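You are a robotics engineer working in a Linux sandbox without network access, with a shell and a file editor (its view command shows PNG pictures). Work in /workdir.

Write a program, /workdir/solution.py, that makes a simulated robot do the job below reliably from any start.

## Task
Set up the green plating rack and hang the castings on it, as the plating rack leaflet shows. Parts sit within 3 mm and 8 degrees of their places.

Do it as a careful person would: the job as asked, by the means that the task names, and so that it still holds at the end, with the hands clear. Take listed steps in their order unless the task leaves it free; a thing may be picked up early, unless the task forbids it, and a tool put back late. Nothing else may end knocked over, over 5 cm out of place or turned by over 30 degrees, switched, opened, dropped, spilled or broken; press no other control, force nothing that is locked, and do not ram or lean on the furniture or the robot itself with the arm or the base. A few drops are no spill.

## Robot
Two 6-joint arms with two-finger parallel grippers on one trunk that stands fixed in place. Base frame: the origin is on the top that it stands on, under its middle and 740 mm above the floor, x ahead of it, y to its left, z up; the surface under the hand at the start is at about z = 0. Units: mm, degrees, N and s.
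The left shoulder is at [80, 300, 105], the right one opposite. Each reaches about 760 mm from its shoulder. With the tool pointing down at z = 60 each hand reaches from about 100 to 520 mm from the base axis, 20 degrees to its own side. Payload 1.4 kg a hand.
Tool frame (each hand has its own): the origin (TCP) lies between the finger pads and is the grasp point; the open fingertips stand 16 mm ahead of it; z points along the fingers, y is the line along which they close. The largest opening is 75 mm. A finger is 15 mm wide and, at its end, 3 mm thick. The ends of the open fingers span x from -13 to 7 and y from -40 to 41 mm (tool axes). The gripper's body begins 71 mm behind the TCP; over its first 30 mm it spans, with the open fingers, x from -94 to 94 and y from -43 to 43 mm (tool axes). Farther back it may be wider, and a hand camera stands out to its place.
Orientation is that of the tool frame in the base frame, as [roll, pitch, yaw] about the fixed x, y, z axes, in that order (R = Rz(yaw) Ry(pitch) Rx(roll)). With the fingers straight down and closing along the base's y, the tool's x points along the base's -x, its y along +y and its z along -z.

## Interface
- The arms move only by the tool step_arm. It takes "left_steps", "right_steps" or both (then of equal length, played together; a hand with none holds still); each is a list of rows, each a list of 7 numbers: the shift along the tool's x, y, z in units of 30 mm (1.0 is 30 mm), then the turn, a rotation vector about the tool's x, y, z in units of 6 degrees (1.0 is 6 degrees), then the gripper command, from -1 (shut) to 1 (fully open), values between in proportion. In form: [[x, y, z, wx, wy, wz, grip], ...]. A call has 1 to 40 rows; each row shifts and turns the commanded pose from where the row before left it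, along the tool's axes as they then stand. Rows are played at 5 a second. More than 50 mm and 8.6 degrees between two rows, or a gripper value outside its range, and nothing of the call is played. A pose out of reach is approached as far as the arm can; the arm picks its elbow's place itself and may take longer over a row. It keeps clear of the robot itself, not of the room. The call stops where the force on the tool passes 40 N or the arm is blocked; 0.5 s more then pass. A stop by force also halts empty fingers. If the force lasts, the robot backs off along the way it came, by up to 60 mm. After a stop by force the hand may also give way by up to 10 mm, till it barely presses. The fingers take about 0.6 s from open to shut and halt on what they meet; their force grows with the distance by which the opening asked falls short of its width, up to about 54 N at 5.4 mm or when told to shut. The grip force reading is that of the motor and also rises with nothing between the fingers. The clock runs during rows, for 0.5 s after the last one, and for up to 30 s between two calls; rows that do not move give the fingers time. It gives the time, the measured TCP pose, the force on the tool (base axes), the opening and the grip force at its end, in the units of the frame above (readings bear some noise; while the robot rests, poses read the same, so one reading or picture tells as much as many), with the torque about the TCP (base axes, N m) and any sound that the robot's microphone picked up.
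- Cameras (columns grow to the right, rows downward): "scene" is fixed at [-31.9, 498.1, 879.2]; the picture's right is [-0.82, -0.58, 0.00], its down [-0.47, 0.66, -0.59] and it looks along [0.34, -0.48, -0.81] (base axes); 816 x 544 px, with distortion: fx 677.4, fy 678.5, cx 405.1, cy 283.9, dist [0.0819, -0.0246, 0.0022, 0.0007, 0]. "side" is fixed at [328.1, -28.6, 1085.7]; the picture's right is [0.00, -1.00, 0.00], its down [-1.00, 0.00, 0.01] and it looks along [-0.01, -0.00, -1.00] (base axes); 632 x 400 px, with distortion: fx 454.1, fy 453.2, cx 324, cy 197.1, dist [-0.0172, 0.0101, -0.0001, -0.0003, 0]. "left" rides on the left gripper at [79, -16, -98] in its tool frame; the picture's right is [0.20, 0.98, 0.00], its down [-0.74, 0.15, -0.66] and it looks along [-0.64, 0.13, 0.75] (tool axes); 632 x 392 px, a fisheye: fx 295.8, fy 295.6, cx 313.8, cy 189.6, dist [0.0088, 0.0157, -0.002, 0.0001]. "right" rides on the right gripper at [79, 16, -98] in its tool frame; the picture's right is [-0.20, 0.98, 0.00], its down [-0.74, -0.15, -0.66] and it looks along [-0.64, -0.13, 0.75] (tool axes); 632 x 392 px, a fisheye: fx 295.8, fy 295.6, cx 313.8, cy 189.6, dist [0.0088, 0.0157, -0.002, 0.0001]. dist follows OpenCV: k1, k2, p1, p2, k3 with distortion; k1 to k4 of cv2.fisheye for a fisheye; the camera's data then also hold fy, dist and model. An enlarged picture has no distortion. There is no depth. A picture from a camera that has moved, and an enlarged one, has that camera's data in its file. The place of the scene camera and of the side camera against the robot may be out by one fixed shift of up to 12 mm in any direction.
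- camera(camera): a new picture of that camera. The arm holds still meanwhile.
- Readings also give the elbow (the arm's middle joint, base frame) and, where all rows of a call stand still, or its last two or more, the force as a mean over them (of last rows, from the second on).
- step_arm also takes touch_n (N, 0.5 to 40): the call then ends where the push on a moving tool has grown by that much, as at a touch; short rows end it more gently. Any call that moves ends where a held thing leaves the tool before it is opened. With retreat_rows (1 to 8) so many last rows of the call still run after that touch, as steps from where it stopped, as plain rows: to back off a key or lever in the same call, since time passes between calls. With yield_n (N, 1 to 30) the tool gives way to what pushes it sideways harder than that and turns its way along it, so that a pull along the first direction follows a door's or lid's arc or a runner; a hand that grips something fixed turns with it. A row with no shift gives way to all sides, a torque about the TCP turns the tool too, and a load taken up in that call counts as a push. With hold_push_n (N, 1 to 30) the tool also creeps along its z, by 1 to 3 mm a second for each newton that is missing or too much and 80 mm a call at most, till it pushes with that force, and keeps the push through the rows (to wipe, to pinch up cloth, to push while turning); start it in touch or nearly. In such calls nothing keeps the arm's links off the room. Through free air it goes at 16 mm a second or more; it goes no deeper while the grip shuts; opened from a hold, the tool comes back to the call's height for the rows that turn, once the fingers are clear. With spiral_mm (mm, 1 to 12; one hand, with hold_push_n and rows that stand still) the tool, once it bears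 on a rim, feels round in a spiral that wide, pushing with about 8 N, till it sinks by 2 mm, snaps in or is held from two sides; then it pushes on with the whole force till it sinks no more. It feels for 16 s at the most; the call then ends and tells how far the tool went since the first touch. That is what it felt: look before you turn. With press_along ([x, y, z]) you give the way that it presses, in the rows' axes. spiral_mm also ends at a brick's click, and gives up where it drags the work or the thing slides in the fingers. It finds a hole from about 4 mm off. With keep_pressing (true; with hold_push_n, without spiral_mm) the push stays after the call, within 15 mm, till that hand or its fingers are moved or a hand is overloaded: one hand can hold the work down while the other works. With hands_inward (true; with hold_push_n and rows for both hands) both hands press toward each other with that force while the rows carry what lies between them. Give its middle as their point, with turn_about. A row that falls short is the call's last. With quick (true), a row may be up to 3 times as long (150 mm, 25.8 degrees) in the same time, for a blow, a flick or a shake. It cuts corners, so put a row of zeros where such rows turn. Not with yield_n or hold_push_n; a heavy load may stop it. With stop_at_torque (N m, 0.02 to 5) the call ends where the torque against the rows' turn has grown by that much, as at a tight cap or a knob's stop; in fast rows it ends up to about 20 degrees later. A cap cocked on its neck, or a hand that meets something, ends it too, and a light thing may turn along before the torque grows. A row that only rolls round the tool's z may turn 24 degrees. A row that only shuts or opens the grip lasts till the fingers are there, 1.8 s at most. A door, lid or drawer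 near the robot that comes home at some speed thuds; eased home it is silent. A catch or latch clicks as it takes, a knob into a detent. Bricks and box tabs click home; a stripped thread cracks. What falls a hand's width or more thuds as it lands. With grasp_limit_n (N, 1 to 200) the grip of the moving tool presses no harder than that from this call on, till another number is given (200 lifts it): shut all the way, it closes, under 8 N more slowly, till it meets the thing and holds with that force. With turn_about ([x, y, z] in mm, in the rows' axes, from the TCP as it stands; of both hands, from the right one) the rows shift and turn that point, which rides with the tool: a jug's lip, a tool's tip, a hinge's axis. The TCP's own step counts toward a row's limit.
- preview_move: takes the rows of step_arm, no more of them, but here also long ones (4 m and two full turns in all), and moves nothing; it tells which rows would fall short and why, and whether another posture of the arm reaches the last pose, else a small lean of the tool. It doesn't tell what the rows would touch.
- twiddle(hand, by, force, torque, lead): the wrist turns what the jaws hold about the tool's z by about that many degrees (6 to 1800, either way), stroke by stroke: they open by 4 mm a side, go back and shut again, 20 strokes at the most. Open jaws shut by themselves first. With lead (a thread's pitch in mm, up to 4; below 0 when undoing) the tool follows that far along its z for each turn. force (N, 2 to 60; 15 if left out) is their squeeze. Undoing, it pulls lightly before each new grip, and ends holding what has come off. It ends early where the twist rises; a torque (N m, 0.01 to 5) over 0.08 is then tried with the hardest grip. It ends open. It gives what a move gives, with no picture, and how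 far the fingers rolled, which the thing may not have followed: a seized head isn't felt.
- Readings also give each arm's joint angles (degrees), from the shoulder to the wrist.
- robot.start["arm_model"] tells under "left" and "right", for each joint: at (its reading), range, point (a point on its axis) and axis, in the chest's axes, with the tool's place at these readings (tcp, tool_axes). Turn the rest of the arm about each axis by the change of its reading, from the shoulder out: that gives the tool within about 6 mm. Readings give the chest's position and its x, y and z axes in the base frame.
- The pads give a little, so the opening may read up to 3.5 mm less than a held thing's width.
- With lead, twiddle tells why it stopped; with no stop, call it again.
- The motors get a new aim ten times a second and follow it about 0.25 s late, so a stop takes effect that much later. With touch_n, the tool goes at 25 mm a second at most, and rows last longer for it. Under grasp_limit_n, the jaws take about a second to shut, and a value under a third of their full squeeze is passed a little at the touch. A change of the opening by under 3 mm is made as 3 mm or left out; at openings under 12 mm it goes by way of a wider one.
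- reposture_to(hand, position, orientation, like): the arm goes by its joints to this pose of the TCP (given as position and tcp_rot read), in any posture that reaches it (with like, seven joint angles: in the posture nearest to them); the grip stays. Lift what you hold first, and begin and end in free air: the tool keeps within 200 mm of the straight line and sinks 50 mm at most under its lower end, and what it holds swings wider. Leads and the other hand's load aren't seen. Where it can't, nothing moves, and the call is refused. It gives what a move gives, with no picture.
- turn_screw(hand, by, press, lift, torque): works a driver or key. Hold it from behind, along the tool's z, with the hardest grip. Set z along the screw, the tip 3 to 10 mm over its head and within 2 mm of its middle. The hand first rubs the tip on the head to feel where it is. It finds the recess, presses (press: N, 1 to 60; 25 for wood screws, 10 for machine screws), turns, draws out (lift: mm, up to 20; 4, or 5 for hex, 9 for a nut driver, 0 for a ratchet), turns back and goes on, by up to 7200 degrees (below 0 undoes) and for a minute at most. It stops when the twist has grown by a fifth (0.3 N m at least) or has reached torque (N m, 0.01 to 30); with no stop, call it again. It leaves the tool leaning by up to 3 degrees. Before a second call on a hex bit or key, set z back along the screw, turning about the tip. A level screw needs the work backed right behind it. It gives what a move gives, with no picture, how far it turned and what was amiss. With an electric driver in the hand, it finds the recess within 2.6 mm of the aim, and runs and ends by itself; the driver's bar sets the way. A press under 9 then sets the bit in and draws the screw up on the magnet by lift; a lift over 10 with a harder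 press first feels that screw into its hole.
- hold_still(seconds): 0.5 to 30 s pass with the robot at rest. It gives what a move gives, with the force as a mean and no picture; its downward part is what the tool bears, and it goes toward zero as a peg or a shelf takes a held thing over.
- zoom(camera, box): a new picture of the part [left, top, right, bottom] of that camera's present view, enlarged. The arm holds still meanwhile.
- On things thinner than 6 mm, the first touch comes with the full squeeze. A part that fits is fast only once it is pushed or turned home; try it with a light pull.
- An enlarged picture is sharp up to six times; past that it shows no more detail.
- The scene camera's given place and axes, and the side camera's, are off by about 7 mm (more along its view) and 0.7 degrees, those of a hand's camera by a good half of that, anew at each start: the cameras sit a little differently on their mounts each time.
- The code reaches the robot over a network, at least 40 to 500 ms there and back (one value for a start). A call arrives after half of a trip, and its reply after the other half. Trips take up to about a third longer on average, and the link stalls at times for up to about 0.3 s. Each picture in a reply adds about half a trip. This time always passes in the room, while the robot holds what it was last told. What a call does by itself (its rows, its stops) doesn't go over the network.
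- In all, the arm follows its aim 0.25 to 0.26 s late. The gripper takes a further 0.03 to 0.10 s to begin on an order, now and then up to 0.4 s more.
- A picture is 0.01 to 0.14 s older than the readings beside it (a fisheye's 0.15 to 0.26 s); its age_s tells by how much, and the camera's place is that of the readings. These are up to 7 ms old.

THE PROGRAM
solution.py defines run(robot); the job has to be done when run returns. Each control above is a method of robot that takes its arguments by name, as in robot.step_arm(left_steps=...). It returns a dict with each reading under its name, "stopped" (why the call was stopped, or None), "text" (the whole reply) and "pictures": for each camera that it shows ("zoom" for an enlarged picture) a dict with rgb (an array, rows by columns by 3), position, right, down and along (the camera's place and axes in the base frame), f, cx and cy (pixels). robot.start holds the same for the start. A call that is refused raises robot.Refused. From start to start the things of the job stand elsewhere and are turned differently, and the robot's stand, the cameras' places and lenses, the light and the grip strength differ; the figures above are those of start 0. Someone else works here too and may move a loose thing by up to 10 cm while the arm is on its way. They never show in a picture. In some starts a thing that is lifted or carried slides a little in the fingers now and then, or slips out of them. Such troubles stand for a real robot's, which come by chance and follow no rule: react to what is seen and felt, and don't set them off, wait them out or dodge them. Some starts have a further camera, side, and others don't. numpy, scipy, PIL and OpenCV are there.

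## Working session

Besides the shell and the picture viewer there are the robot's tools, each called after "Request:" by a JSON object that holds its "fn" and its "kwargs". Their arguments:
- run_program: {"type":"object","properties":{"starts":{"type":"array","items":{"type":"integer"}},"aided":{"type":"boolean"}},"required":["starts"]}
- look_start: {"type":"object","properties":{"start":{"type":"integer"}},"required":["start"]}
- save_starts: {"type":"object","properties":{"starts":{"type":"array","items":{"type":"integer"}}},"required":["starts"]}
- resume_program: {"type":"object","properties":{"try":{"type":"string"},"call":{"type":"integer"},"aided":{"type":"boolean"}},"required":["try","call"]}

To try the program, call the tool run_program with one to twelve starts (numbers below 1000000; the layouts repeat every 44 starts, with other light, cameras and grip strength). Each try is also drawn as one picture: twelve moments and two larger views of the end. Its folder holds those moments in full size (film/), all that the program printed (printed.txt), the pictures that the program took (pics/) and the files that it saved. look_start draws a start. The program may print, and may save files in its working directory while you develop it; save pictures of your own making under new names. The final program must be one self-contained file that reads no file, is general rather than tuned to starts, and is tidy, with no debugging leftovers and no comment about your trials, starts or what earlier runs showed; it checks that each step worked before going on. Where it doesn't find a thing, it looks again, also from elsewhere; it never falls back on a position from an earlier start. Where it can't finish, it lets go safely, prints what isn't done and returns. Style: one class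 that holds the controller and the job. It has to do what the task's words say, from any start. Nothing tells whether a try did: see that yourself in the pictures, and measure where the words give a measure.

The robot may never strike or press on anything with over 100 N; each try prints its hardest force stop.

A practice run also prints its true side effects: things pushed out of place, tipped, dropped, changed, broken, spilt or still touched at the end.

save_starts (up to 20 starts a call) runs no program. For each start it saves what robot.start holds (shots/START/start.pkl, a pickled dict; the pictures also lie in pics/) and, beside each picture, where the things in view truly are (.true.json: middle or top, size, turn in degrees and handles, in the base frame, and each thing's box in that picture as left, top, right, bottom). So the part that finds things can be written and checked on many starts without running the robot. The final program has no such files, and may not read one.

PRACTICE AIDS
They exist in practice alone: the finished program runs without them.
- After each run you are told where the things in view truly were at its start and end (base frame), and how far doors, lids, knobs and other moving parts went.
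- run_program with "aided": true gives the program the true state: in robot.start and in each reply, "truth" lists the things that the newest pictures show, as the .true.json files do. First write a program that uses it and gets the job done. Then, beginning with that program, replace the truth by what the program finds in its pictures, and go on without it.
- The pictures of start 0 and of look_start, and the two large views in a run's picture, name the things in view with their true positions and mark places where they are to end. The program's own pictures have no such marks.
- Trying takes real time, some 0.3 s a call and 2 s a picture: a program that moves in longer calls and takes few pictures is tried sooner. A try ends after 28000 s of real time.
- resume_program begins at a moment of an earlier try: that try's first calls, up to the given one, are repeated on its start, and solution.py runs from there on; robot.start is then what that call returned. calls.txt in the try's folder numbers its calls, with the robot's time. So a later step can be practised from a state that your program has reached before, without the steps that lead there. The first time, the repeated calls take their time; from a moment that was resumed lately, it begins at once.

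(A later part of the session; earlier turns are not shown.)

```bash
cd /workdir && cat src/over.txt src/dbg.txt; cat v.py a1.py ed.py lg.sh sm.sh w.sh
```

```text
def over(v,items,size=420,crop=True,hidden=None,txt=''):
    hd=v.hidden if hidden is None else hidden
    U=[outline(v,s,T,hd)[1] for s,T in items];h,w=v.rgb.shape[:2];lo=np.zeros(2);n=max(h,w)
    if crop and items:
        a=np.clip(project(v,apply(items[0][1],items[0][0].hulls.reshape(-1,3))),0,[w,h]);n=min(n,np.ptp(a,axis=0).max()*1.35+16);lo=(a.min(0)+a.max(0)-n)/2
    z=size/n;g=(255*(v.rgb[...,::-1]/255.)**.7).astype(np.uint8);g[...,0][hd>0]=g[...,0][hd>0]*.7+60
    im=cv2.warpAffine(g,np.array([[z,0,-z*lo[0]],[0,z,-z*lo[1]]]),(size,size if crop and items else int(h*z)),flags=cv2.INTER_CUBIC)
    for u in U:
        for x in u: cv2.circle(im,tuple(((x-lo)*z*8).round().astype(int)),6,(255,0,255),-1,16,3)
    cv2.putText(im,txt,(2,12),0,.42,(0,255,255));return im
def tile(ims,n):
    h=max(i.shape[0] for i in ims);w=max(i.shape[1] for i in ims);M=np.zeros((h*((len(ims)+n-1)//n),w*n,3),np.uint8)
    for k,i in enumerate(ims): M[k//n*h:k//n*h+i.shape[0],k%n*w:k%n*w+i.shape[1]]=i
    return M

# ---- development logging
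import pickle,time,sys,traceback,os
np.set_printoptions(suppress=True,linewidth=200,precision=2)
LOG=open('log.txt','w');T0=time.time();D=Bag(near=0,tc=0,tm={},rack=None,n=0,calls=0,t=0,fits=[],obs=[],mv=[])
_print=print
def L(*a): _print(f'[{D.calls} {D.t:.0f}s/{time.time()-T0:.0f}]',*a,file=LOG,flush=True)
def print(*a): L('PRINT',*a)
class Spy:
    def __init__(s,r): s.r=r;s.start=r.start;s.Refused=r.Refused
    def __getattr__(s,n):
        def f(**k):
            t0=time.time();r=getattr(s.r,n)(**k);D.tm[n]=D.tm.get(n,0)+np.array([1,time.time()-t0]);D.calls+=1;D.t=r.get('t',D.t)
            for t in r.get('truth') or []:
                if 'frame' in t['name'] and D.rack and t!=D.rack: L('!! RACK MOVED',t['centre'],t['yaw'],t['tilt'])
            if r.get('truth'): D.tc=D.calls;D.truth=r['truth'];D.rack=next((t for t in D.truth if 'frame' in t['name']),D.rack)
            if n!='zoom':
                D.last=r;ex=[l for l in r['text'].split('\n') if not l.startswith(('left_','right_','t:','chest','left joints','right joints','every row','stops so far'))]
                if ex: L('  text',n,ex)
            return r
        return f
_fit,_best=fit,best_fit
def rec(view,shape,r,hidden,guess,cov):
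    who=next(n for i in range(2,9) if (n:=sys._getframe(i).f_code.co_name) not in('<genexpr>','tipped','likeliest','fit','best_fit'));k=next((k for k,s in SHAPES.items() if s is shape),shape.colour);n=len(D.fits)
    L(f'  fit#{n} {who} {k} v{view.id}{view.name} sc {r.score:.2f} n{r.count}',twist(inv(guess)@r.pose) if cov is not None else np.r_[r.pose[:3,3],heading(r.pose)].round(1))
    D.fits.append(dict(v=view.id,kind=k,who=who,pose=r.pose,guess=guess,cov=cov,cam=view.pose.copy(),score=r.score,count=r.count,hidden=cv2.imencode('.png',hidden)[1]))
def fit(view,shape,guess,cov,hidden,*a,**k):
    r=_fit(view,shape,guess,cov,hidden,*a,**k)
    if 'start' not in k: rec(view,shape,r,hidden,guess,cov)
    return r
def best_fit(view,shape,guesses,sig,hidden):
    r=_best(view,shape,guesses,sig,hidden);rec(view,shape,r,hidden,guesses,None);return r
def truly(seat):
    if not D.rack or seat.kind=='hook': return ''
    S=frame(*D.rack['centre'][:2],rz=D.rack['yaw']+90)@seat.pose@frame(-11*(seat.kind=='bar'))
    c=[np.r_[apply(inv(S),t['centre']),(t['yaw']-D.rack['yaw']+90)%180-90,t.get('tilt',0)] for t in D.truth if t['name'].endswith(seat.kind)]
    return 'TRUE '+str(min(c,key=lambda e:norm(e[:3])).round(1)) if c else ''
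class Dbg(PlatingRackJob):
    def take_view(s,*a):
        v=super().take_view(*a);v.id=D.n;D.n+=1
        D.obs.append(dict(name=v.name,jpg=cv2.imencode('.jpg',v.rgb,[1,90,cv2.IMWRITE_JPEG_SAMPLING_FACTOR,cv2.IMWRITE_JPEG_SAMPLING_FACTOR_444])[1],f=v.f,centre=v.centre,pose=v.pose,hidden=cv2.imencode('.png',v.hidden)[1],call=D.calls));return v
    def sight_rack(s,arm,*a):
        v=super().sight_rack(arm,*a);D.mv.append(('rack',arm.name,arm.q,arm.aim,arm.play,inv(s.rack.pose)@v.pose,arm.mount));L('  rack',s.errors[-3:],'trim',twist(arm.trim));return v
    def drive(s,arm,path,pace=30.,free=True):
        q0,a0=arm.q,arm.aim;super().drive(arm,path,pace,free);D.mv.append(('drive',arm.name,q0,a0,np.array(path),arm.aim,arm.q,pace,free))
    def settle(s,arm,target,about,tol,*a,**k):
        e=lambda:twist(inv(about)@s.tool_pose(arm)@inv(target)@about);e0=e();c=D.calls;super().settle(arm,target,about,tol,*a,**k);L('  settle',D.calls-c,e0.round(1),'->',e().round(1),'F',D.last[arm.name+'_force'])
    def plan(s,seat):
        p=super().plan(seat)
        if p: L('  ->',p.arm.name,p.thing.pose[:3,3].round(),'grasp',twist(p.grasp.pose).round(),'via',p.via is not None and (p.via[:3,3].round(),round(heading(p.via))),round(p.cost,1))
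        return p
    def inspect(s,arm,seat):
        super().inspect(arm,seat);seat.kind in RADIUS or L('  MISS',seat.kind,(inv(seat.pose)@seat.thing.on_rack)[:3,3].round(1),np.round(s.seat_miss(seat),1),'yaw %.0f'%((heading(seat.thing.on_rack)+90)%180-90),truly(seat))
    def set_grip(s,arm,o): super().set_grip(arm,o);L('  grip',o,arm.opening,truly(D.seat) if o and s.busy and D.near else '')
    def bring(s,arm,p,*a,**k):
        r=super().bring(arm,p,*a,**k);D.near=1;D.lm=(s.held_miss(arm,p).round(1),truly(D.seat))
        if not r: L('  BLOCKED',*D.lm,'F',D.last[arm.name+'_force'])
        return r
    def let_go(s,arm):
        if D.near: L('  before',*D.lm)
        super().let_go(arm)
    def review(s):
        super().review()
        if D.tc<D.calls-2: s.set_grip(s.arms[0],s.arms[0].grip)
        for t in s.seats:
            if t.thing and (t.kind==D.seat.kind or not s.is_done(t)): L('  REVIEW',t.kind,(inv(t.pose)@t.thing.on_rack)[:3,3].round(1),'%.0f'%s.seat_miss(t)[1],'yaw %.0f'%((heading(t.thing.on_rack)+90)%180-90),truly(t))
    def sight_at_rack(s,arm,t):
        r=super().sight_at_rack(arm,t)
        if arm.held: L('  seen',r,(inv(D.seat.pose)@inv(s.rack.pose)@t.pose)[:3,3].round(1),truly(D.seat))
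        return r
    def sight_part(s,arm,t,*a):
        r=super().sight_part(arm,t,*a);c=[x['centre']+[x['yaw'],x.get('tilt',0)] for x in getattr(D,'truth',[]) if x['name'].endswith(t.kind)]
        if c: L('  is',min(c,key=lambda x:norm(x[:3]-t.pose[:3,3])))
        return r
    def work_on(s,seat):
        D.seat=seat;D.near=0;super().work_on(seat)
    def recover(s):
        D.bad=getattr(D,'bad',0)+1
        if D.bad>MAXBAD or sum(len(a.bumps) for a in s.arms)>2: raise KeyError('enough')
        super().recover()
    def dump(s):
        st={k:v for k,v in vars(s).items() if k not in('robot','lenses')}
        for v in s.overviews: v.cache={}
        for k in range(0,len(D.obs),200): pickle.dump(D.obs[k:k+200],open(f'obs{k:04d}.pkl','wb'))
        pickle.dump(dict(fits=D.fits,mv=D.mv,st=st,truth=getattr(D,'truth',None)),open('dbg.pkl','wb'))
def traced(name):
    f=getattr(Dbg,name)
    def g(s,*a,**k):
        L(name,*[getattr(x,'name',None) or getattr(x,'kind','') for x in a if isinstance(x,Bag)])
        try: return f(s,*a,**k)
        except Setback as e: L('!!',name,e);raise
    setattr(Dbg,name,g)
for n in('find_rack','calibrate_arm','survey','travel','pick','seat_part','set_down','recover','plan','inspect','turn_hook','take_out','shift_casting','review'):
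    if hasattr(Dbg,n): traced(n)
def run(robot):
    if NOSIDE: robot.start['pictures'].pop('side',None)
    j=Dbg(Spy(robot))
    try: main(j)
    except Exception: L(traceback.format_exc());_print(traceback.format_exc()[-90:])
    finally: L('TIME',D.tm);j.dump();sys.stdout.write(' '.join(f'{s.kind[0]}{"%.1f/%.0f"%j.seat_miss(s) if s.thing else "-"}' for s in j.seats))
"""v.py run fit-numbers... | who=NAME | view=N | map"""
from dv import *
def rundir(r):
    a=str(r).split('.');return glob.glob(f'/workdir/runs/{int(a[0]):03d}_'+('start'+a[1] if a[1:] else '*'))[0]
def load(r):
    D=pickle.load(open(rundir(r)+'/dbg.pkl','rb'))
    if 'obs' not in D: D['obs']=[o for p in sorted(glob.glob(rundir(r)+'/obs*.pkl')) for o in pickle.load(open(p,'rb'))]
    return D
def fitview(D,n):
    f=D['fits'][n];v=getview(D,f['v']);v.pose=f['cam'];return f,v,cv2.imdecode(f['hidden'],0),SHAPES.get(f['kind']) or (hand_shape(75.) if f['kind']=='dark' else SHAPES['frame'])
def fitim(D,n,S):
    f,v,h,sh=fitview(D,n);return over(v,[(sh,f['pose'])],S,hidden=h,txt=f"#{n} {f['who']} {f['score']:.2f}")
def getview(D,i):
    o=D['obs'][i];return Bag(name=o['name'],rgb=cv2.imdecode(o['jpg'],1),f=o['f'],centre=o['centre'],pose=o['pose'],cache={},hidden=cv2.imdecode(o['hidden'],0),id=i)
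def job(D):
    j=object.__new__(PlatingRackJob);vars(j).update(D['st']);return j
def mapim(j,z=2):
    d=j.clutter_depth;im=np.dstack([(d>0)*np.where(j.clutter_tall,200,110)+30]*3).astype(np.uint8);im=cv2.resize(im,None,fx=z,fy=z,interpolation=0)
    for t in j.things:
        for H in apply(t.pose,SHAPES[t.kind].hulls): cv2.fillConvexPoly(im,cv2.convexHull(((H[:,:2]-MAP_LOW)[:,::-1]/MAP_CELL*z).astype(np.int32)),{'green':(0,200,0),'pale':(90,60,60),'silver':(255,255,255)}.get(SHAPES[t.kind].colour,(0,140,255)))
    return im[::-1,::-1].copy()
if __name__=='__main__':
    ims=[];S=400;N=4
    for a in sys.argv[1:]:
        if a[0]=='r' and a[1].isdigit(): D=load(a[1:])
        elif a[0]=='s' and a[1:].isdigit(): S=int(a[1:]);N=1600//S
        elif a=='map': m=mapim(job(D));ims.append(cv2.resize(m,None,fx=S/800,fy=S/800,interpolation=cv2.INTER_AREA))
        elif a[0]=='v': ims.append(over(getview(D,int(a[1:])),[],S,txt=a))
        else:
            F=[int(a)] if a.isdigit() else range(*map(int,a.split(':'))) if ':' in a else [n for n,f in enumerate(D['fits']) if a in f['who']+' '+f['kind']]
            ims+=[fitim(D,n,S) for n in F]
    show(ims,min(N,len(ims)))
def fullview(r,D,i,pxmm,T=None,cam=None):
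    o=D['obs'][i];p=sorted(glob.glob(rundir(r)+'/pics/*zoom*.png'),key=lambda s:int(s.split('/')[-1].split('_')[0]))[i];rgb=cv2.imread(p)[...,::-1];v=getview(D,i);k=rgb.shape[1]/v.rgb.shape[1];J=json.load(open(p[:-4]+'.json'))
    k=min(1,pxmm*norm(T[:3,3]-cam[:3,3])/J['f']);w=mkview(dict(J,rgb=np.ascontiguousarray(rgb)),cam,k);w.hidden=cv2.resize(v.hidden,w.rgb.shape[1::-1],interpolation=0);w.name=v.name;return w
from v import *
ims=[];S=CLOSE_UPS['bar']
for r in ('22.0','22.4','22.7'):
    D=load(r);last=-1;o=[];H=[];j=job(D)
    for n,f in enumerate(D['fits']):
        if f['kind']=='bar' and D['obs'][f['v']]['name'] in('left','right') and f['v']!=last:
            if f['cov'] is None and len(f['guess'])==1:
                f,v,h,sh=fitview(D,n);second=f['v']==last+1;last=f['v'];d=1.5 if second else 4;g=p.pose if second else f['guess'][0]
                p=best_fit(v,S,[g],[d,d,d/2,.4,.4,d/2],h);e=twist(inv(g)@p.pose)
                o.append(('> ' if second else '| ')+f"{p.score:.2f} {e[:3].round(1)}")
            elif f['cov'] is not None:
                f,v,h,sh=fitview(D,n);last=f['v'];q=fit(v,S,f['guess'],f['cov'],h);H.append(f"{q.score:.2f}"[1:])
                if q.score<.5 and r!='22.4' or n%16==0: ims.append(over(v,[(S,q.pose)],320,False,h,txt=f'{r} {n} {q.score:.2f}'))
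    print(r,' '.join(o[:8]).replace('  ',' '),'\n',' '.join(H))
show(ims[:10],5)
D=load('22.5');j=job(D);j.map_clutter();p=j.plan(j.seats[2]);print(p and (p.grasp.pose[:3,3],p.via[:3,3],p.cost))
import glob
def rep(a,b,n=1):
    hit=[f for f in glob.glob('/workdir/src/*') if a in open(f).read()]
    assert len(hit)==1,(len(hit),a[:70]);s=open(hit[0]).read();assert n==0 or s.count(a)==n,(s.count(a),a[:70]);open(hit[0],'w').write(s.replace(a,b))
def span(a,z,b):
    hit=[f for f in glob.glob('/workdir/src/p*') if a in open(f).read()];assert len(hit)==1,(len(hit),a[:70])
    s=open(hit[0]).read();assert s.count(a)==1,a;i=s.index(a);j=s.index(z,i+1) if z else len(s);open(hit[0],'w').write(s[:i]+b+s[j:])
#!/bin/bash
# compact log of a run
grep -vE "text [a-z_]+ \['stops so far[^']*'\]$" /workdir/runs/$(printf %03d ${1%.*})_start$([[ $1 == *.* ]] && echo ${1#*.} || echo '*')/log.txt | sed -E "s/'stops so far[^']*', //; s/; the commanded pose is now the measured one//; s/ \(the readings are from after the stop\)//; s/hand out of reach, approached as far as the arm can//; s/\[ +/[/g; s/ +\]/]/g; s/ +/ /g; s/([ \[-])0\./\1./g; s/([0-9])\. /\1 /g; s/-?\. /0 /g; s/ [0-9]+s\/[0-9]+\]/]/; s/ v[0-9]+(left|right)//; s/sight_//; s/ sc / /; s/text step_arm/text/"
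#!/bin/bash
./lg.sh $1 | grep -E "REVIEW|PRINT|text|BLOCKED|take_out|shift_cast|turn_hook|Error|via \(|MOVED" | grep -v '!! [a-z]' | sed -E 's/ F \[.*//; s/^\[[0-9]+\] REVIEW (.)[a-z ]*/\1/; s/PRINT //; s/ hoop//; s/grasp.*via/via/; s/ degrees//; s/the arm would meet//; s/ yaw / y/; s/ TRUE (.*) [-0-9.]+\]/ T\1]/; s/array//' | grep -v "arm stopped" | cut -c1-${2:-110} | awk '{printf "%s; ",$0}' | cut -c1-${3:-2500}; echo
#!/bin/bash
# w.sh RUN from to [width]
./lg.sh $1 | awk -F'[][]' -v a=$2 -v b=$3 '$2>=a && $2<=b' | grep -v "\] rack \[" | cut -c1-${4:-130}
```

```bash
cd /workdir && cat > e1.py <<'EOF'
from ed import *
rep("""    return Bag(edges=edges, hulls=hulls, colour=colour, sheen=sheen, middle=(low + high) / 2, half=(high - low) / 2,
               box_poses=np.array([inv(pose) for pose, _ in boxes]), box_sizes=np.array([size for _, size in boxes]),
               balls=edges[sparse][:, [0, 1, 2, 12]])""","""    return Bag(edges=edges, hulls=hulls, colour=colour, coloured_from=coloured_from, sheen=sheen,
               middle=(low + high) / 2, half=(high - low) / 2, balls=edges[sparse][:, [0, 1, 2, 12]],
               box_poses=np.array([inv(pose) for pose, _ in boxes]), box_sizes=np.array([size for _, size in boxes]))""")
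rep("""        return Bag(edges=np.vstack([frame_shape.edges] + [edges + np.r_[shift, np.zeros(10)] for shift in shifts]),
                   hulls=np.vstack([frame_shape.hulls] + [bar.hulls + shift for shift in shifts]), colour='green')""",
"""        return union([Bag(edges=frame_shape.edges, hulls=frame_shape.hulls, boxes=[])]
                     + [Bag(edges=edges + np.r_[shift, np.zeros(10)], hulls=bar.hulls + shift, boxes=[])
                        for shift in shifts], 'green')""")
rep("k=next((k for k,s in SHAPES.items() if s is shape),shape.colour)","k=next((k for k,s in [*SHAPES.items(),('cbar',CLOSE_UPS['bar'])] if s is shape),shape.colour)")
EOF
python3 e1.py; sed -i "s/SHAPES.get(f\['kind'\]) or/{**SHAPES,'cbar':CLOSE_UPS['bar']}.get(f['kind']) or/" v.py; cat dv.py | head -20; time python3 a1.py
```

```text
import pickle,json,glob,time,sys
open('/tmp/all.py','w').write(''.join(open(f).read() for f in sorted(glob.glob('/workdir/src/p*.py'))));exec(compile(open('/tmp/all.py').read(),'/tmp/all.py','exec'))
np.set_printoptions(suppress=True,linewidth=200,precision=2)
def mkview(p,C=None,k=1):
    if C is None:
        R=np.array([p['right'],p['down'],p['along']]).T;u,_,v=np.linalg.svd(R);C=frame(*p['position']);C[:3,:3]=u@v
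    rgb=p['rgb'] if k==1 else cv2.resize(p['rgb'],None,fx=k,fy=k,interpolation=cv2.INTER_AREA)
    return Bag(rgb=rgb,f=p['f']*k,centre=(np.array([p['cx'],p['cy']])+.5)*k-.5,pose=C,cache={},hidden=np.zeros(rgb.shape[:2],np.uint8))
def over(v,items,size=420,crop=True,hidden=None,txt=''):
    hd=v.hidden if hidden is None else hidden
    U=[outline(v,s,T,hd)[1] for s,T in items];h,w=v.rgb.shape[:2];lo=np.zeros(2);n=max(h,w)
    if crop and items:
        a=np.clip(project(v,apply(items[0][1],items[0][0].hulls.reshape(-1,3))),0,[w,h]);n=min(n,np.ptp(a,axis=0).max()*1.35+16);lo=(a.min(0)+a.max(0)-n)/2
    z=size/n;g=(255*(v.rgb[...,::-1]/255.)**.7).astype(np.uint8);g[...,0][hd>0]=g[...,0][hd>0]*.7+60
    im=cv2.warpAffine(g,np.array([[z,0,-z*lo[0]],[0,z,-z*lo[1]]]),(size,size if crop and items else int(h*z)),flags=cv2.INTER_CUBIC)
    for u in U:
        for x in u: cv2.circle(im,tuple(((x-lo)*z*8).round().astype(int)),6,(255,0,255),-1,16,3)
    cv2.putText(im,txt,(2,12),0,.42,(0,255,255));return im
def tile(ims,n):
    h=max(i.shape[0] for i in ims);w=max(i.shape[1] for i in ims);M=np.zeros((h*((len(ims)+n-1)//n),w*n,3),np.uint8)
22.0 | 0.78 [1.7 2.5 1.2] > 0.83 [-1.2 0.8 -0.2] | 0.76 [ 2.4 4.5 -0.1] > 0.91 [-1.3 -0.  0.2] | 0.69 [ 2.  1.8 -1.4] > 0.62 [-0.5 -0.7 0.9] 
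 .86 .81 .81 .91 .74 .76 .93 .72 .92 .81 .92 .83 .74 .83 .96 .71 .87 .85 .90 .85 .85 .83 .89 .89 .91 .77 .96
22.4 | 0.90 [ 3.4 7. -0.4] > 0.97 [ 0.2 -0.2 -0.1] | 0.85 [ 4.3 5.6 -0.5] > 0.93 [-2.6 -0.2 -1. ] > 0.00 [ 0. -0. 0.] > 0.00 [ 0. -0. 0.] | 0.83 [-2.2 -4.9 1. ] > 0.81 [-0.9 -0.9 -0.2] 
 .15 .45 .46 .68 .42 .58 .67 .44 .36 .67 .38 .43 .69 .45 .46 .70 .37 .77 .67 .90 .88 .83 .86 .84 .88 .20 .73 .71 .70 .96 .67 .70 .95 .66 .88 .92 .91 .82 .94 .88 .89 .96 .90 .93 .86 .97
22.7 | 0.73 [1.1 2. 1.4] > 0.79 [ 0.7 0.4 -0.3] | 0.71 [ 2.2 0.3 -1.3] > 0.81 [-1.8 -1.5 0.5] | 0.69 [-0.9 -7.9 -0.5] > 0.69 [0.1 0.1 0.5] > 0.00 [0. 0. 0.] > 0.01 [ 0.3 -0. -0.2] 
 .76 .80 .83 .85 .64 .91 .83 .90 .87 .75 .77 .98 .82 .98 .73 .98 .53 .33 .90 .81 .84 .90 .89 .61 .93 .87 .93
(array([  -0.  , -111.95,   11.34]), array([ 260., -310.,    9.]), np.float64(30.825880250836825))
real	0m3.799s
user	0m3.766s
sys	0m0.189s
```

```bash
cd /workdir && python3 chk.py && ./mk.sh
```

```text
undefined set() unused set()
{'setback'} unused {'_'}
2009 solution.py
```

Request:
{"fn": "run_program", "kwargs": {"starts": [0,2], "aided": true}}

```text
start 0: the program ran to its end; ended at 1336 s after 641 calls; force stops 0; side effects: none; picture: runs/023_start0/film.png
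truly, at the start (base frame, mm): plating rack frame middle [393.0, 29.0, 108.0], turned -92.0 degrees; pronged bar middle [368.0, 214.0, 9.0], turned -4.0 degrees; pronged bar middle [418.0, 280.0, 9.0], turned 1.0 degrees; pronged bar middle [398.0, 354.0, 9.0], turned -5.0 degrees; cast ring middle [273.0, -87.0, 12.0], turned 178.0 degrees; cast ring middle [163.0, 4.0, 12.0], turned -35.0 degrees; cast ring middle [355.0, -337.0, 12.0], turned 143.0 degrees; cast ring middle [269.0, 26.0, 12.0], turned 91.0 degrees; cast medium hoop middle [329.0, -228.0, 20.0], turned -83.0 degrees; cast medium hoop middle [368.0, -223.0, 20.0], turned -83.0 degrees; cast medium hoop middle [408.0, -218.0, 20.0], turned -83.0 degrees; cast medium hoop middle [448.0, -213.0, 20.0], turned -83.0 degrees; cast large hoop middle [322.0, -172.0, 23.0], turned -83.0 degrees; cast large hoop middle [361.0, -167.0, 23.0], turned -83.0 degrees; cast large hoop middle [401.0, -162.0, 23.0], turned -83.0 degrees; cast large hoop middle [441.0, -157.0, 23.0], turned -83.0 degrees
truly, at the end (base frame, mm): plating rack frame middle [393.0, 29.0, 108.0], turned -92.0 degrees; pronged bar middle [322.0, 33.0, 71.0], turned -92.0 degrees; pronged bar middle [367.0, 31.0, 121.0], turned -92.0 degrees; pronged bar middle [412.0, 29.0, 171.0], turned -92.0 degrees; cast ring middle [411.0, 55.0, 155.0], turned 87.0 degrees; cast ring middle [413.0, 107.0, 155.0], turned -90.0 degrees; cast ring middle [409.0, 3.0, 155.0], turned 87.0 degrees; cast ring middle [407.0, -49.0, 155.0], turned 88.0 degrees; cast medium hoop middle [369.0, 109.0, 101.0], turned -92.0 degrees; cast medium hoop middle [366.0, 57.0, 101.0], turned -92.0 degrees; cast medium hoop middle [364.0, 5.0, 101.0], turned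 -91.0 degrees; cast medium hoop middle [361.0, -47.0, 101.0], turned -93.0 degrees; cast large hoop middle [322.0, 111.0, 48.0], turned -95.0 degrees; cast large hoop middle [322.0, 58.0, 49.0], turned -92.0 degrees; cast large hoop middle [321.0, 6.0, 49.0], turned -92.0 degrees; cast large hoop middle [315.0, -45.0, 48.0], turned -88.0 degrees
b1.3/3 b0.9/0 b0.9/2 r1.0/4 r0.9/4 r1.3/4 r1.0/4 m1.4/2 m0.9/2 m0.8/2 m1.4/2 l2.1/1 l0.3/2 l12.2/0 l1.9/5 h1.5/2 h1.7/2

start 2: the program ran to its end; ended at 1502 s after 613 calls; force stops 0; side effects: none; picture: runs/023_start2/film.png
truly, at the start (base frame, mm): plating rack frame middle [364.0, 27.0, 108.0], turned -90.0 degrees; pronged bar middle [302.0, 200.0, 9.0], turned -2.0 degrees; pronged bar middle [324.0, 263.0, 9.0], turned -1.0 degrees; pronged bar middle [392.0, 356.0, 9.0], turned -14.0 degrees; cast ring middle [244.0, -49.0, 12.0], turned -162.0 degrees; cast ring middle [182.0, -226.0, 12.0], turned 60.0 degrees; cast ring middle [369.0, -308.0, 12.0], turned 91.0 degrees; cast ring middle [399.0, -319.0, 12.0], turned -92.0 degrees; cast medium hoop middle [275.0, -197.0, 20.0], turned -92.0 degrees; cast medium hoop middle [315.0, -198.0, 20.0], turned -92.0 degrees; cast medium hoop middle [355.0, -199.0, 20.0], turned -92.0 degrees; cast medium hoop middle [395.0, -200.0, 20.0], turned -92.0 degrees; cast large hoop middle [277.0, -141.0, 23.0], turned -92.0 degrees; cast large hoop middle [317.0, -142.0, 23.0], turned -92.0 degrees; cast large hoop middle [356.0, -143.0, 23.0], turned -92.0 degrees; cast large hoop middle [396.0, -144.0, 23.0], turned -92.0 degrees
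truly, at the end (base frame, mm): plating rack frame middle [364.0, 27.0, 108.0], turned -90.0 degrees; pronged bar middle [293.0, 27.0, 71.0], turned -90.0 degrees; pronged bar middle [338.0, 28.0, 121.0], turned -90.0 degrees; pronged bar middle [383.0, 28.0, 171.0], turned -90.0 degrees; cast ring middle [381.0, -50.0, 155.0], turned -90.0 degrees; cast ring middle [380.0, 106.0, 155.0], turned 90.0 degrees; cast ring middle [382.0, 54.0, 155.0], turned 90.0 degrees; cast ring middle [381.0, 2.0, 155.0], turned -89.0 degrees; cast medium hoop middle [336.0, 106.0, 101.0], turned -89.0 degrees; cast medium hoop middle [337.0, 54.0, 102.0], turned -90.0 degrees; cast medium hoop middle [337.0, 2.0, 101.0], turned -89.0 degrees; cast medium hoop middle [337.0, -50.0, 102.0], turned -90.0 degrees; cast large hoop middle [290.0, 106.0, 48.0], turned -90.0 degrees; cast large hoop middle [289.0, 53.0, 49.0], turned 91.0 degrees; cast large hoop middle [289.0, 1.0, 48.0], turned 90.0 degrees; cast large hoop middle [291.0, -51.0, 49.0], turned -89.0 degrees
b0.5/1 b1.2/2 b1.2/2 r0.8/2 r1.1/2 r0.9/2 r0.8/2 m1.0/2 m1.8/2 m1.2/2 m1.6/2 l1.1/2 l1.6/2 l1.4/2 l0.7/1 h1.8/3 h1.3/3
```

View /workdir/runs/023_start2/film.png

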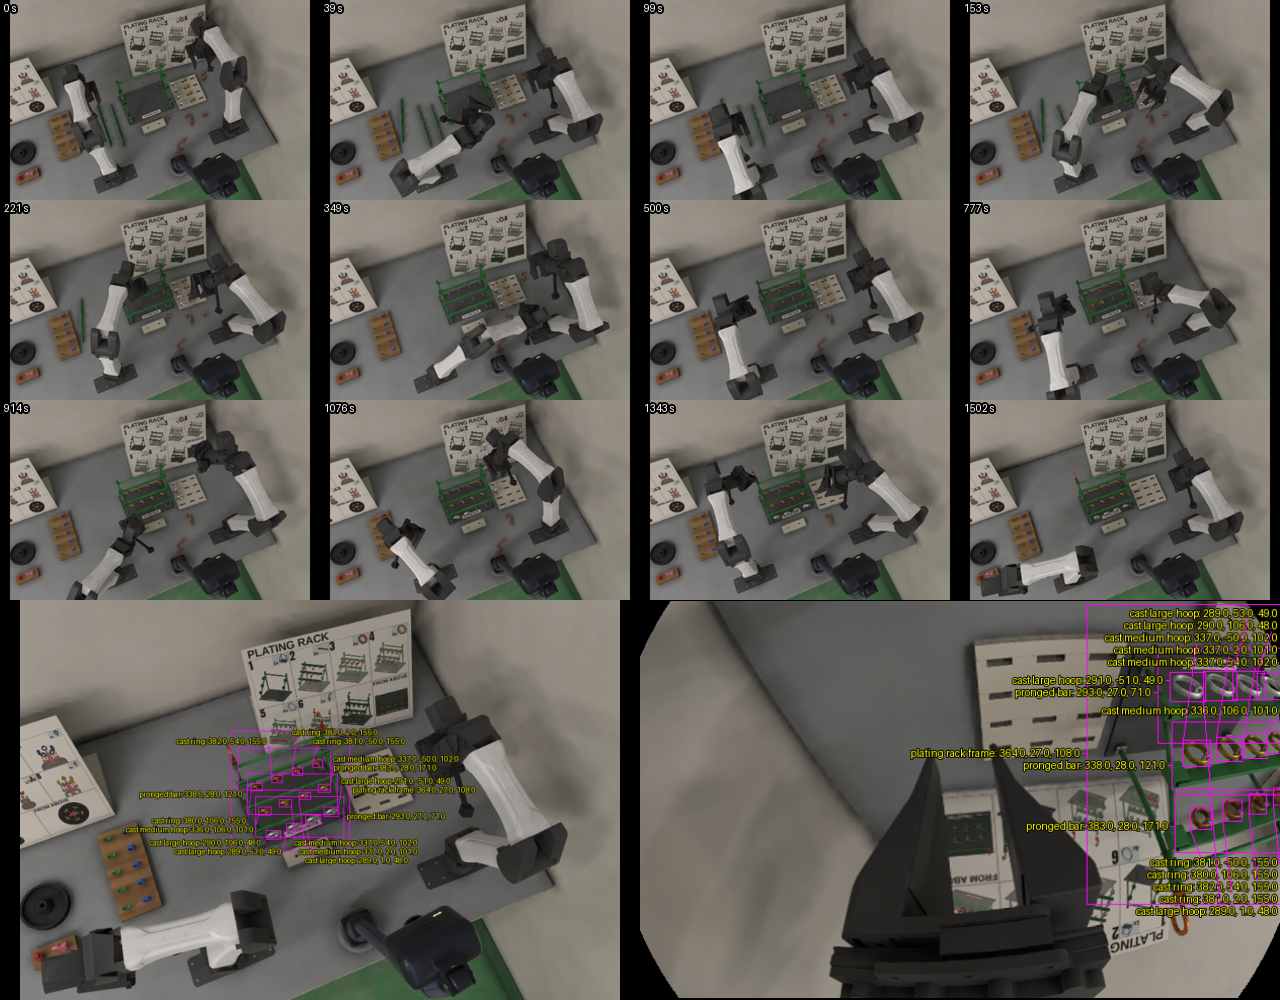

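```bash
cd /workdir && cp -r src old/src_023; ./sm.sh 23.0 90 5000; ./sm.sh 23.2 90 3500; tail -1 runs/023_start0/log.txt; tail -1 runs/023_start2/log.txt
```

```text
b[-.2 .9 .6] 1 y0 T[-.2 1.5 -.1 0]; b[-.1 .8 .4] 1 y-0 T[-.2 1.1 -.1 0]; b[.1 .9 .2] 0 y0 T[-.1 .7 -.1 0]; [209] -> left [266 30 12.] via (([260., -85., 12.]), 120) 8.0; r[.6 .7 -.] 2 y1 T[.7 .7 .1 2]; r[.6 .5 -.1] 2 y-1 T[.5 .6 .1 -2]; r[.9 .9 -.1] 2 y-1 T[.3 .6 .1 -2]; r[.5 .5 -.2] 2 y1 T[.1 .5 .1 1]; m[1.2 .7 -.] 2 y1 T[1.6 1.1 -.6 0]; m[.3 .7 -.1] 1 y0 T[.4 1 -.6 0]; m[0 .7 -.1] 2 y1 T[.3 1 -.6 1]; m[-1 .8 -.2] 2 y-0 T[-1.9 .9 -.6 -2]; l[-2.9 .2 .] 0 y0 T[-2.4 1.4 -.5 -2]; l[.3 0 -.] 1 y1 T[.4 1.5 .5 0]; l[-3.2 .1 -.] 1 y0 T[.2 1.4 .5 2]; l[-1.9 .6 .4] 4 y4 T[-2 1.3 -.5 4]; [449] shift_casting large; [467] shift_casting large; l[-1.8 .8 .] 1 y-1 T[-.4 1.5 -.5 -3]; l[.3 -.1 -.] 1 y1 T[.4 1.5 .5 0]; l[8.3 .5 .2] 1 y0 T[2.2 1.5 .5 1]; l[-1.9 .6 .4] 4 y4 T[-2 1.3 -.5 4]; [485] shift_casting large; [485] no room to put the large right; [485] shift_casting large; [485] no room to put the large right; [485] shift_casting large; [485] no room to put the large right; l[-1.8 1 .1] 1 y-1 T[-.4 1.5 -.5 -3]; l[.4 -.2 -.1] 2 y1 T[.4 1.5 .5 0]; l[12.3 .4 .2] 0 y0 T[2.2 1.5 .5 1]; l[-1.8 .6 .3] 4 y4 T[-2 1.3 -.5 4]; [506] BLOCKED [.4 .6 3.5 .1 -.8 .7]; [514] BLOCKED [1.8 .5 1.5 .4 -.6 .5]; [530] turn_hook hook; [542] -> left [187 195 6.] via (([170., 140., 6.]), 120) 8.1; [579] BLOCKED [.9 -.6 14.9 -1.3 -1.2 -.1]; [594] BLOCKED [2.3 -1.2 5 -.8 -.9 -.1]; [606] BLOCKED [.3 -.6 14.7 -1.3 -1.3 .2]; [623] turn_hook hook; l[12.2 .2 .2] 0 y0 T[2.2 .5 .5 0]; h[1.1 -.2 1.1] 2 y0 ; h[1.6 -.4 .5] 2 y-2 ; [641] not done: a large is not quite in its place; 

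b[0 .5 .] 1 y0 T[-.1 0 -.1 0]; b[0 .8 .4] 1 y0 T[-.1 1 -.1 0]; b[-.2 .8 .3] 1 y0 T[-.1 1 -.1 0]; [218] the ring is not where it was; r[4.1 .7 .] 2 y2 T[4.4 1 .1 1]; r[.9 .5 -.] 1 y0 T[.4 1 .1 0]; r[0 .8 -.1] 2 y2 T[.4 1 .1 1]; r[0 .7 -.3] 2 y1 T[.4 1 .1 0]; [256] shift_casting ring; r[-.6 .6 -.2] 1 y0 T[-.6 1 .1 0]; r[.9 .5 -.1] 1 y1 T[.4 1 .1 0]; r[-.2 .8 -.1] 2 y2 T[.4 1 .1 1]; r[0 .7 -.3] 2 y1 T[.4 1 .1 0]; m[.7 .6 -.] 1 y1 T[.4 1 -.6 1]; m[1.7 .7 .] 1 y0 T[1.4 1 .4 0]; m[1 .8 -.] 1 y1 T[1.4 1 -.6 1]; m[1.4 .8 .2] 1 y1 T[1.4 1 .4 0]; [387] BLOCKED [-4.6 1.6 -3.9 .5 1 -.3] T[-6.6 2 6.5 0]; [388] the large does not go into its seat; [467] -> right [402 -152 24.] via (([215., -85., 18.]), 30) 10.8; l[-.8 .5 -.] 1 y-0 T[-.6 1 -.5 0]; l[-1.6 .2 .1] 2 y1 T[-1.6 0 .5 1]; l[-1.3 -.1 .] 1 y-0 T[-1.6 0 -.5 0]; l[.1 .5 .4] 1 y-0 T[.4 0 .5 1]; [510] -> left [106 -64 7.] via (([170., 140., 6.]), 120) 7.4; [556] turn_hook hook; [594] turn_hook hook; h[1.3 -.2 1.2] 3 y-0 ; h[1.1 0 .7] 3 y-1 ; 

[641 1336s/1229] TIME {'reposture_to': array([2. , 1.1]), 'zoom': array([244.  , 182.35]), 'step_arm': array([395.  , 968.06])}
[613 1501s/1277] TIME {'reposture_to': array([2.  , 1.19]), 'zoom': array([236.  , 204.14]), 'step_arm': array([375.  , 990.75])}
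```

```bash
cd /workdir && cat > a1.py <<'EOF'
from v import *
ims=[]
for r in ('23.0','23.2'):
    D=load(r);F=[n for n,f in enumerate(D['fits']) if f['who']=='review' and f['kind']=='large hoop'][:8]
    for n in F:
        f,v,h,sh=fitview(D,n);ims.append(over(v,[(sh,f['pose'])],200,hidden=h,txt=f"{n} {f['score']:.2f} {f['count']}"))
    for n in F:
        f,v,h,sh=fitview(D,n);e=Bag(**vars(sh));e.edges=sh.edges[:0];ims.append(over(v,[(e,f['pose'])],200,hidden=0*h))
    print(v.rgb.shape,v.f)
show(ims,8)
EOF
python3 a1.py
```

```text
(542, 816, 3) 1371.9
(542, 816, 3) 2167.0
```

View /workdir/m.png

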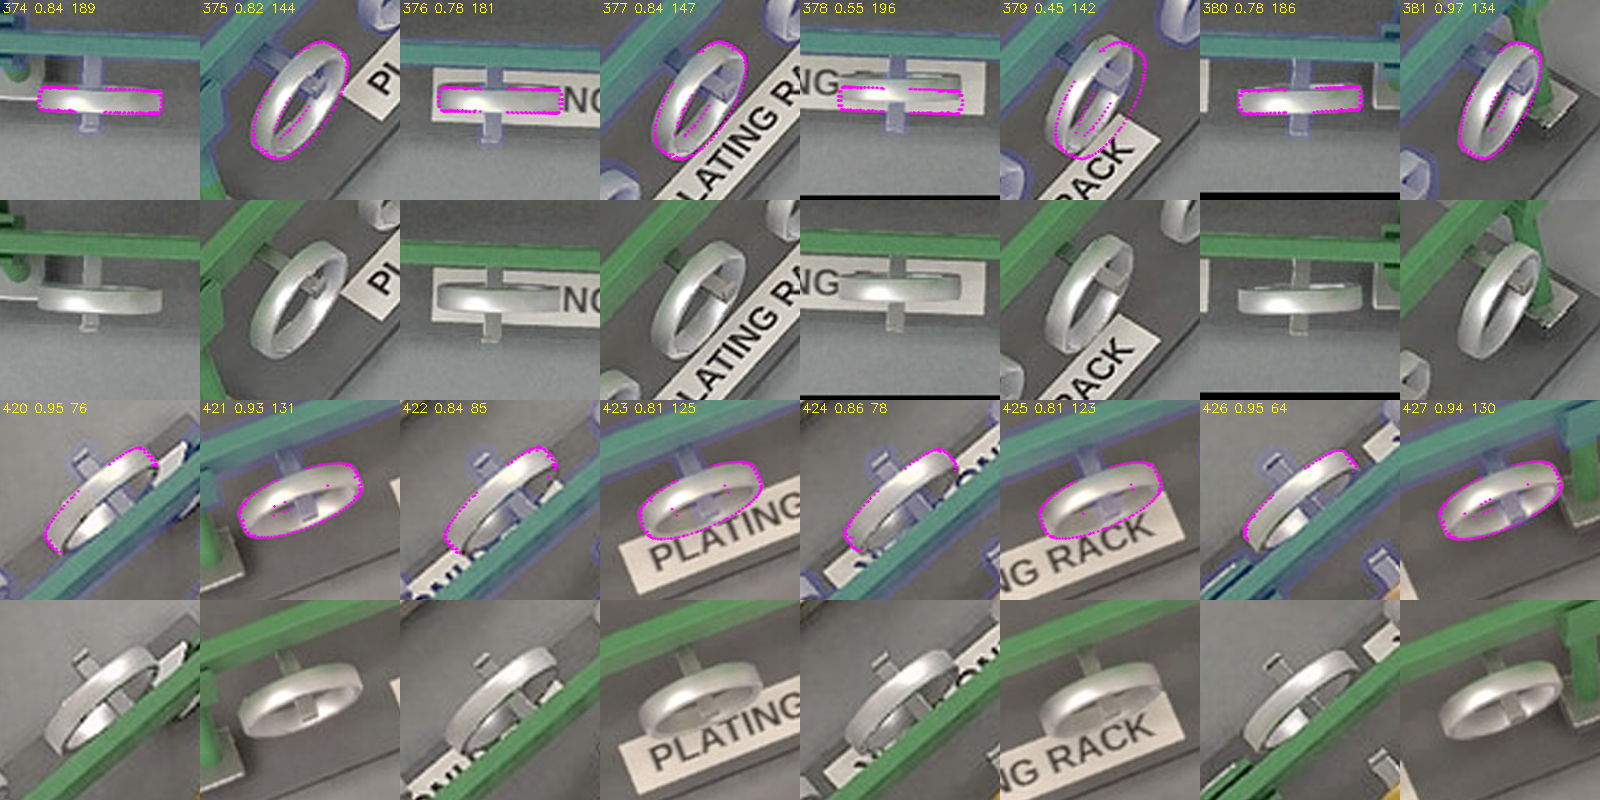

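```bash
cd /workdir && ./w.sh 23.0 492 540 120 | grep -v "fit#.* rack \|travel" | head -60; ./w.sh 23.0 570 582 120 | grep -v "fit#.* rack \|travel"
```

```text
[492] settle 0 [-.9 .3 -.2 .1 0 -.3] -> [-.9 .3 -.2 .1 0 -.3] F [1.8, 1.5, 2.2]
[493] grip 0 10.8 
[495] fit#460 held hook 1.00 n71 [.12 .54 .32 1.08 .55 .08]
[495] seat_part left hook
[499] fit#462 held hook .95 n63 [-.2 -.34 .37 .99 -.14 .11]
[502] fit#465 held hook .96 n54 [-.07 .15 -.12 -.11 -.12 .09]
[502] fit#466 refit hook .93 n107 [-.02 .83 -.81 -.94 .46 -.1]
[502] seen True [2.5 1.9 17.7] 
[506] settle 4 [2.1 1.5 -5.3 -.8 .9 .7] -> [.7 .6 3.5 .1 -.8 .7] F [-2.5, -2.1, -2.7]
[506] BLOCKED [.4 .6 3.5 .1 -.8 .7] F [-2.5, -2.1, -2.7]
[509] fit#468 held hook .94 n65 [-.06 -.11 .64 1.65 -.27 .11]
[512] fit#471 held hook .95 n58 [-.01 .01 .02 .24 -.08 .09]
[512] fit#472 refit hook .91 n121 [.1 .1 -1.72 -1.89 .78 -.26]
[512] seen True [.1 1.9 18.8] 
[514] settle 2 [-.2 1.4 -4.2 -1.2 .8 .3] -> [2.1 .6 1.5 .4 -.6 .5] F [.1, .1, -1.0]
[514] BLOCKED [1.8 .5 1.5 .4 -.6 .5] F [.1, .1, -1.0]
[517] fit#474 held hook .95 n61 [-.18 .19 1.6 2.16 -.48 .14]
[520] fit#477 held hook .95 n65 [-.03 .13 .01 .15 -.19 .07]
[520] fit#478 refit hook .91 n125 [.29 -.74 -.65 -2.3 .35 -.15]
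[520] seen True [.4 .4 21.4] 
[522] settle 2 [.4 -.3 -1.6 -1.7 -.1 .3] -> [-.1 .5 -.9 .3 .2 1.2] F [-.6, 1.0, -1.3]
[523] settle 0 [-.3 .3 -2.6 .2 .5 .2] -> [-.3 .3 -2.6 .2 .5 .2] F [-1.1, -.6, .3]
[526] fit#481 held hook .96 n28 [-.4 .36 .68 1.34 -.12 .09]
[526] fit#482 refit hook .94 n82 [.08 -.29 -.57 -.74 -.2 -.38]
[526] seen True [-.5 -.2 1.5] 
[526] before [-.5 -.2 2.5 .3 -.9 -.7] 
[527] grip 25.8 25.9 
[528] inspect left hook
[530] fit#485 at_rack hook .98 n86 [1.4 -.81 -.08 -2.08 3.66 .69]
[530] fit#486 refit hook .95 n127 [.02 .79 -.28 1.17 -.2 -1.13]
[530] MISS hook [.8 0 1.2] [1.4 9.2] yaw 9 
[530] turn_hook hook
[530] pick left hook 
[535] settle 0 [-1.2 -.7 -.6 .1 -.2 -.1] -> [-1.2 -.7 -.6 .1 -.2 -.1] F [4.1, -2.8, 2.9]
[536] grip 0 10.8 
[538] settle 0 [-.1 -.4 1.3 0 .1 .] -> [-.1 -.4 1.3 0 .1 .] F [4.0, -1.9, 2.9]
[538] before [-.1 -.4 1.3 0 .1 .] 
[539] grip 25.8 25.9 
[540] inspect left hook
[570] fit#500 held hook .92 n63 [-.25 -.71 .28 2.04 -.3 .07]
[573] fit#503 held hook .91 n66 [.02 -.39 .04 -.29 -.12 .04]
[573] fit#504 refit hook .90 n89 [-.27 1.79 -.98 -1.3 .13 .61]
[573] seen True [-.7 2.4 19.7] 
[575] settle 2 [-.5 2.1 -3.3 -.8 -.3 .6] -> [-.1 .2 -.7 .1 -.1 -.2] F [.1, -.3, .3]
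[578] settle 2 [1 -.7 4.4 -.6 .1 .3] -> [.6 -1.2 3.4 -.6 -.8 -.6] F [.2, -.9, 2.5]
[579] BLOCKED [.9 -.6 14.9 -1.3 -1.2 -.1] F [-.7, 4.3, 7.2]
[582] fit#506 held hook .91 n67 [.11 -.73 .73 1.7 -.04 .03]
```

```bash
cd /workdir && python3 v.py r23.0 s320 465 466 478 482 485 486 503 504 459 458
```

```text
(no output)
```

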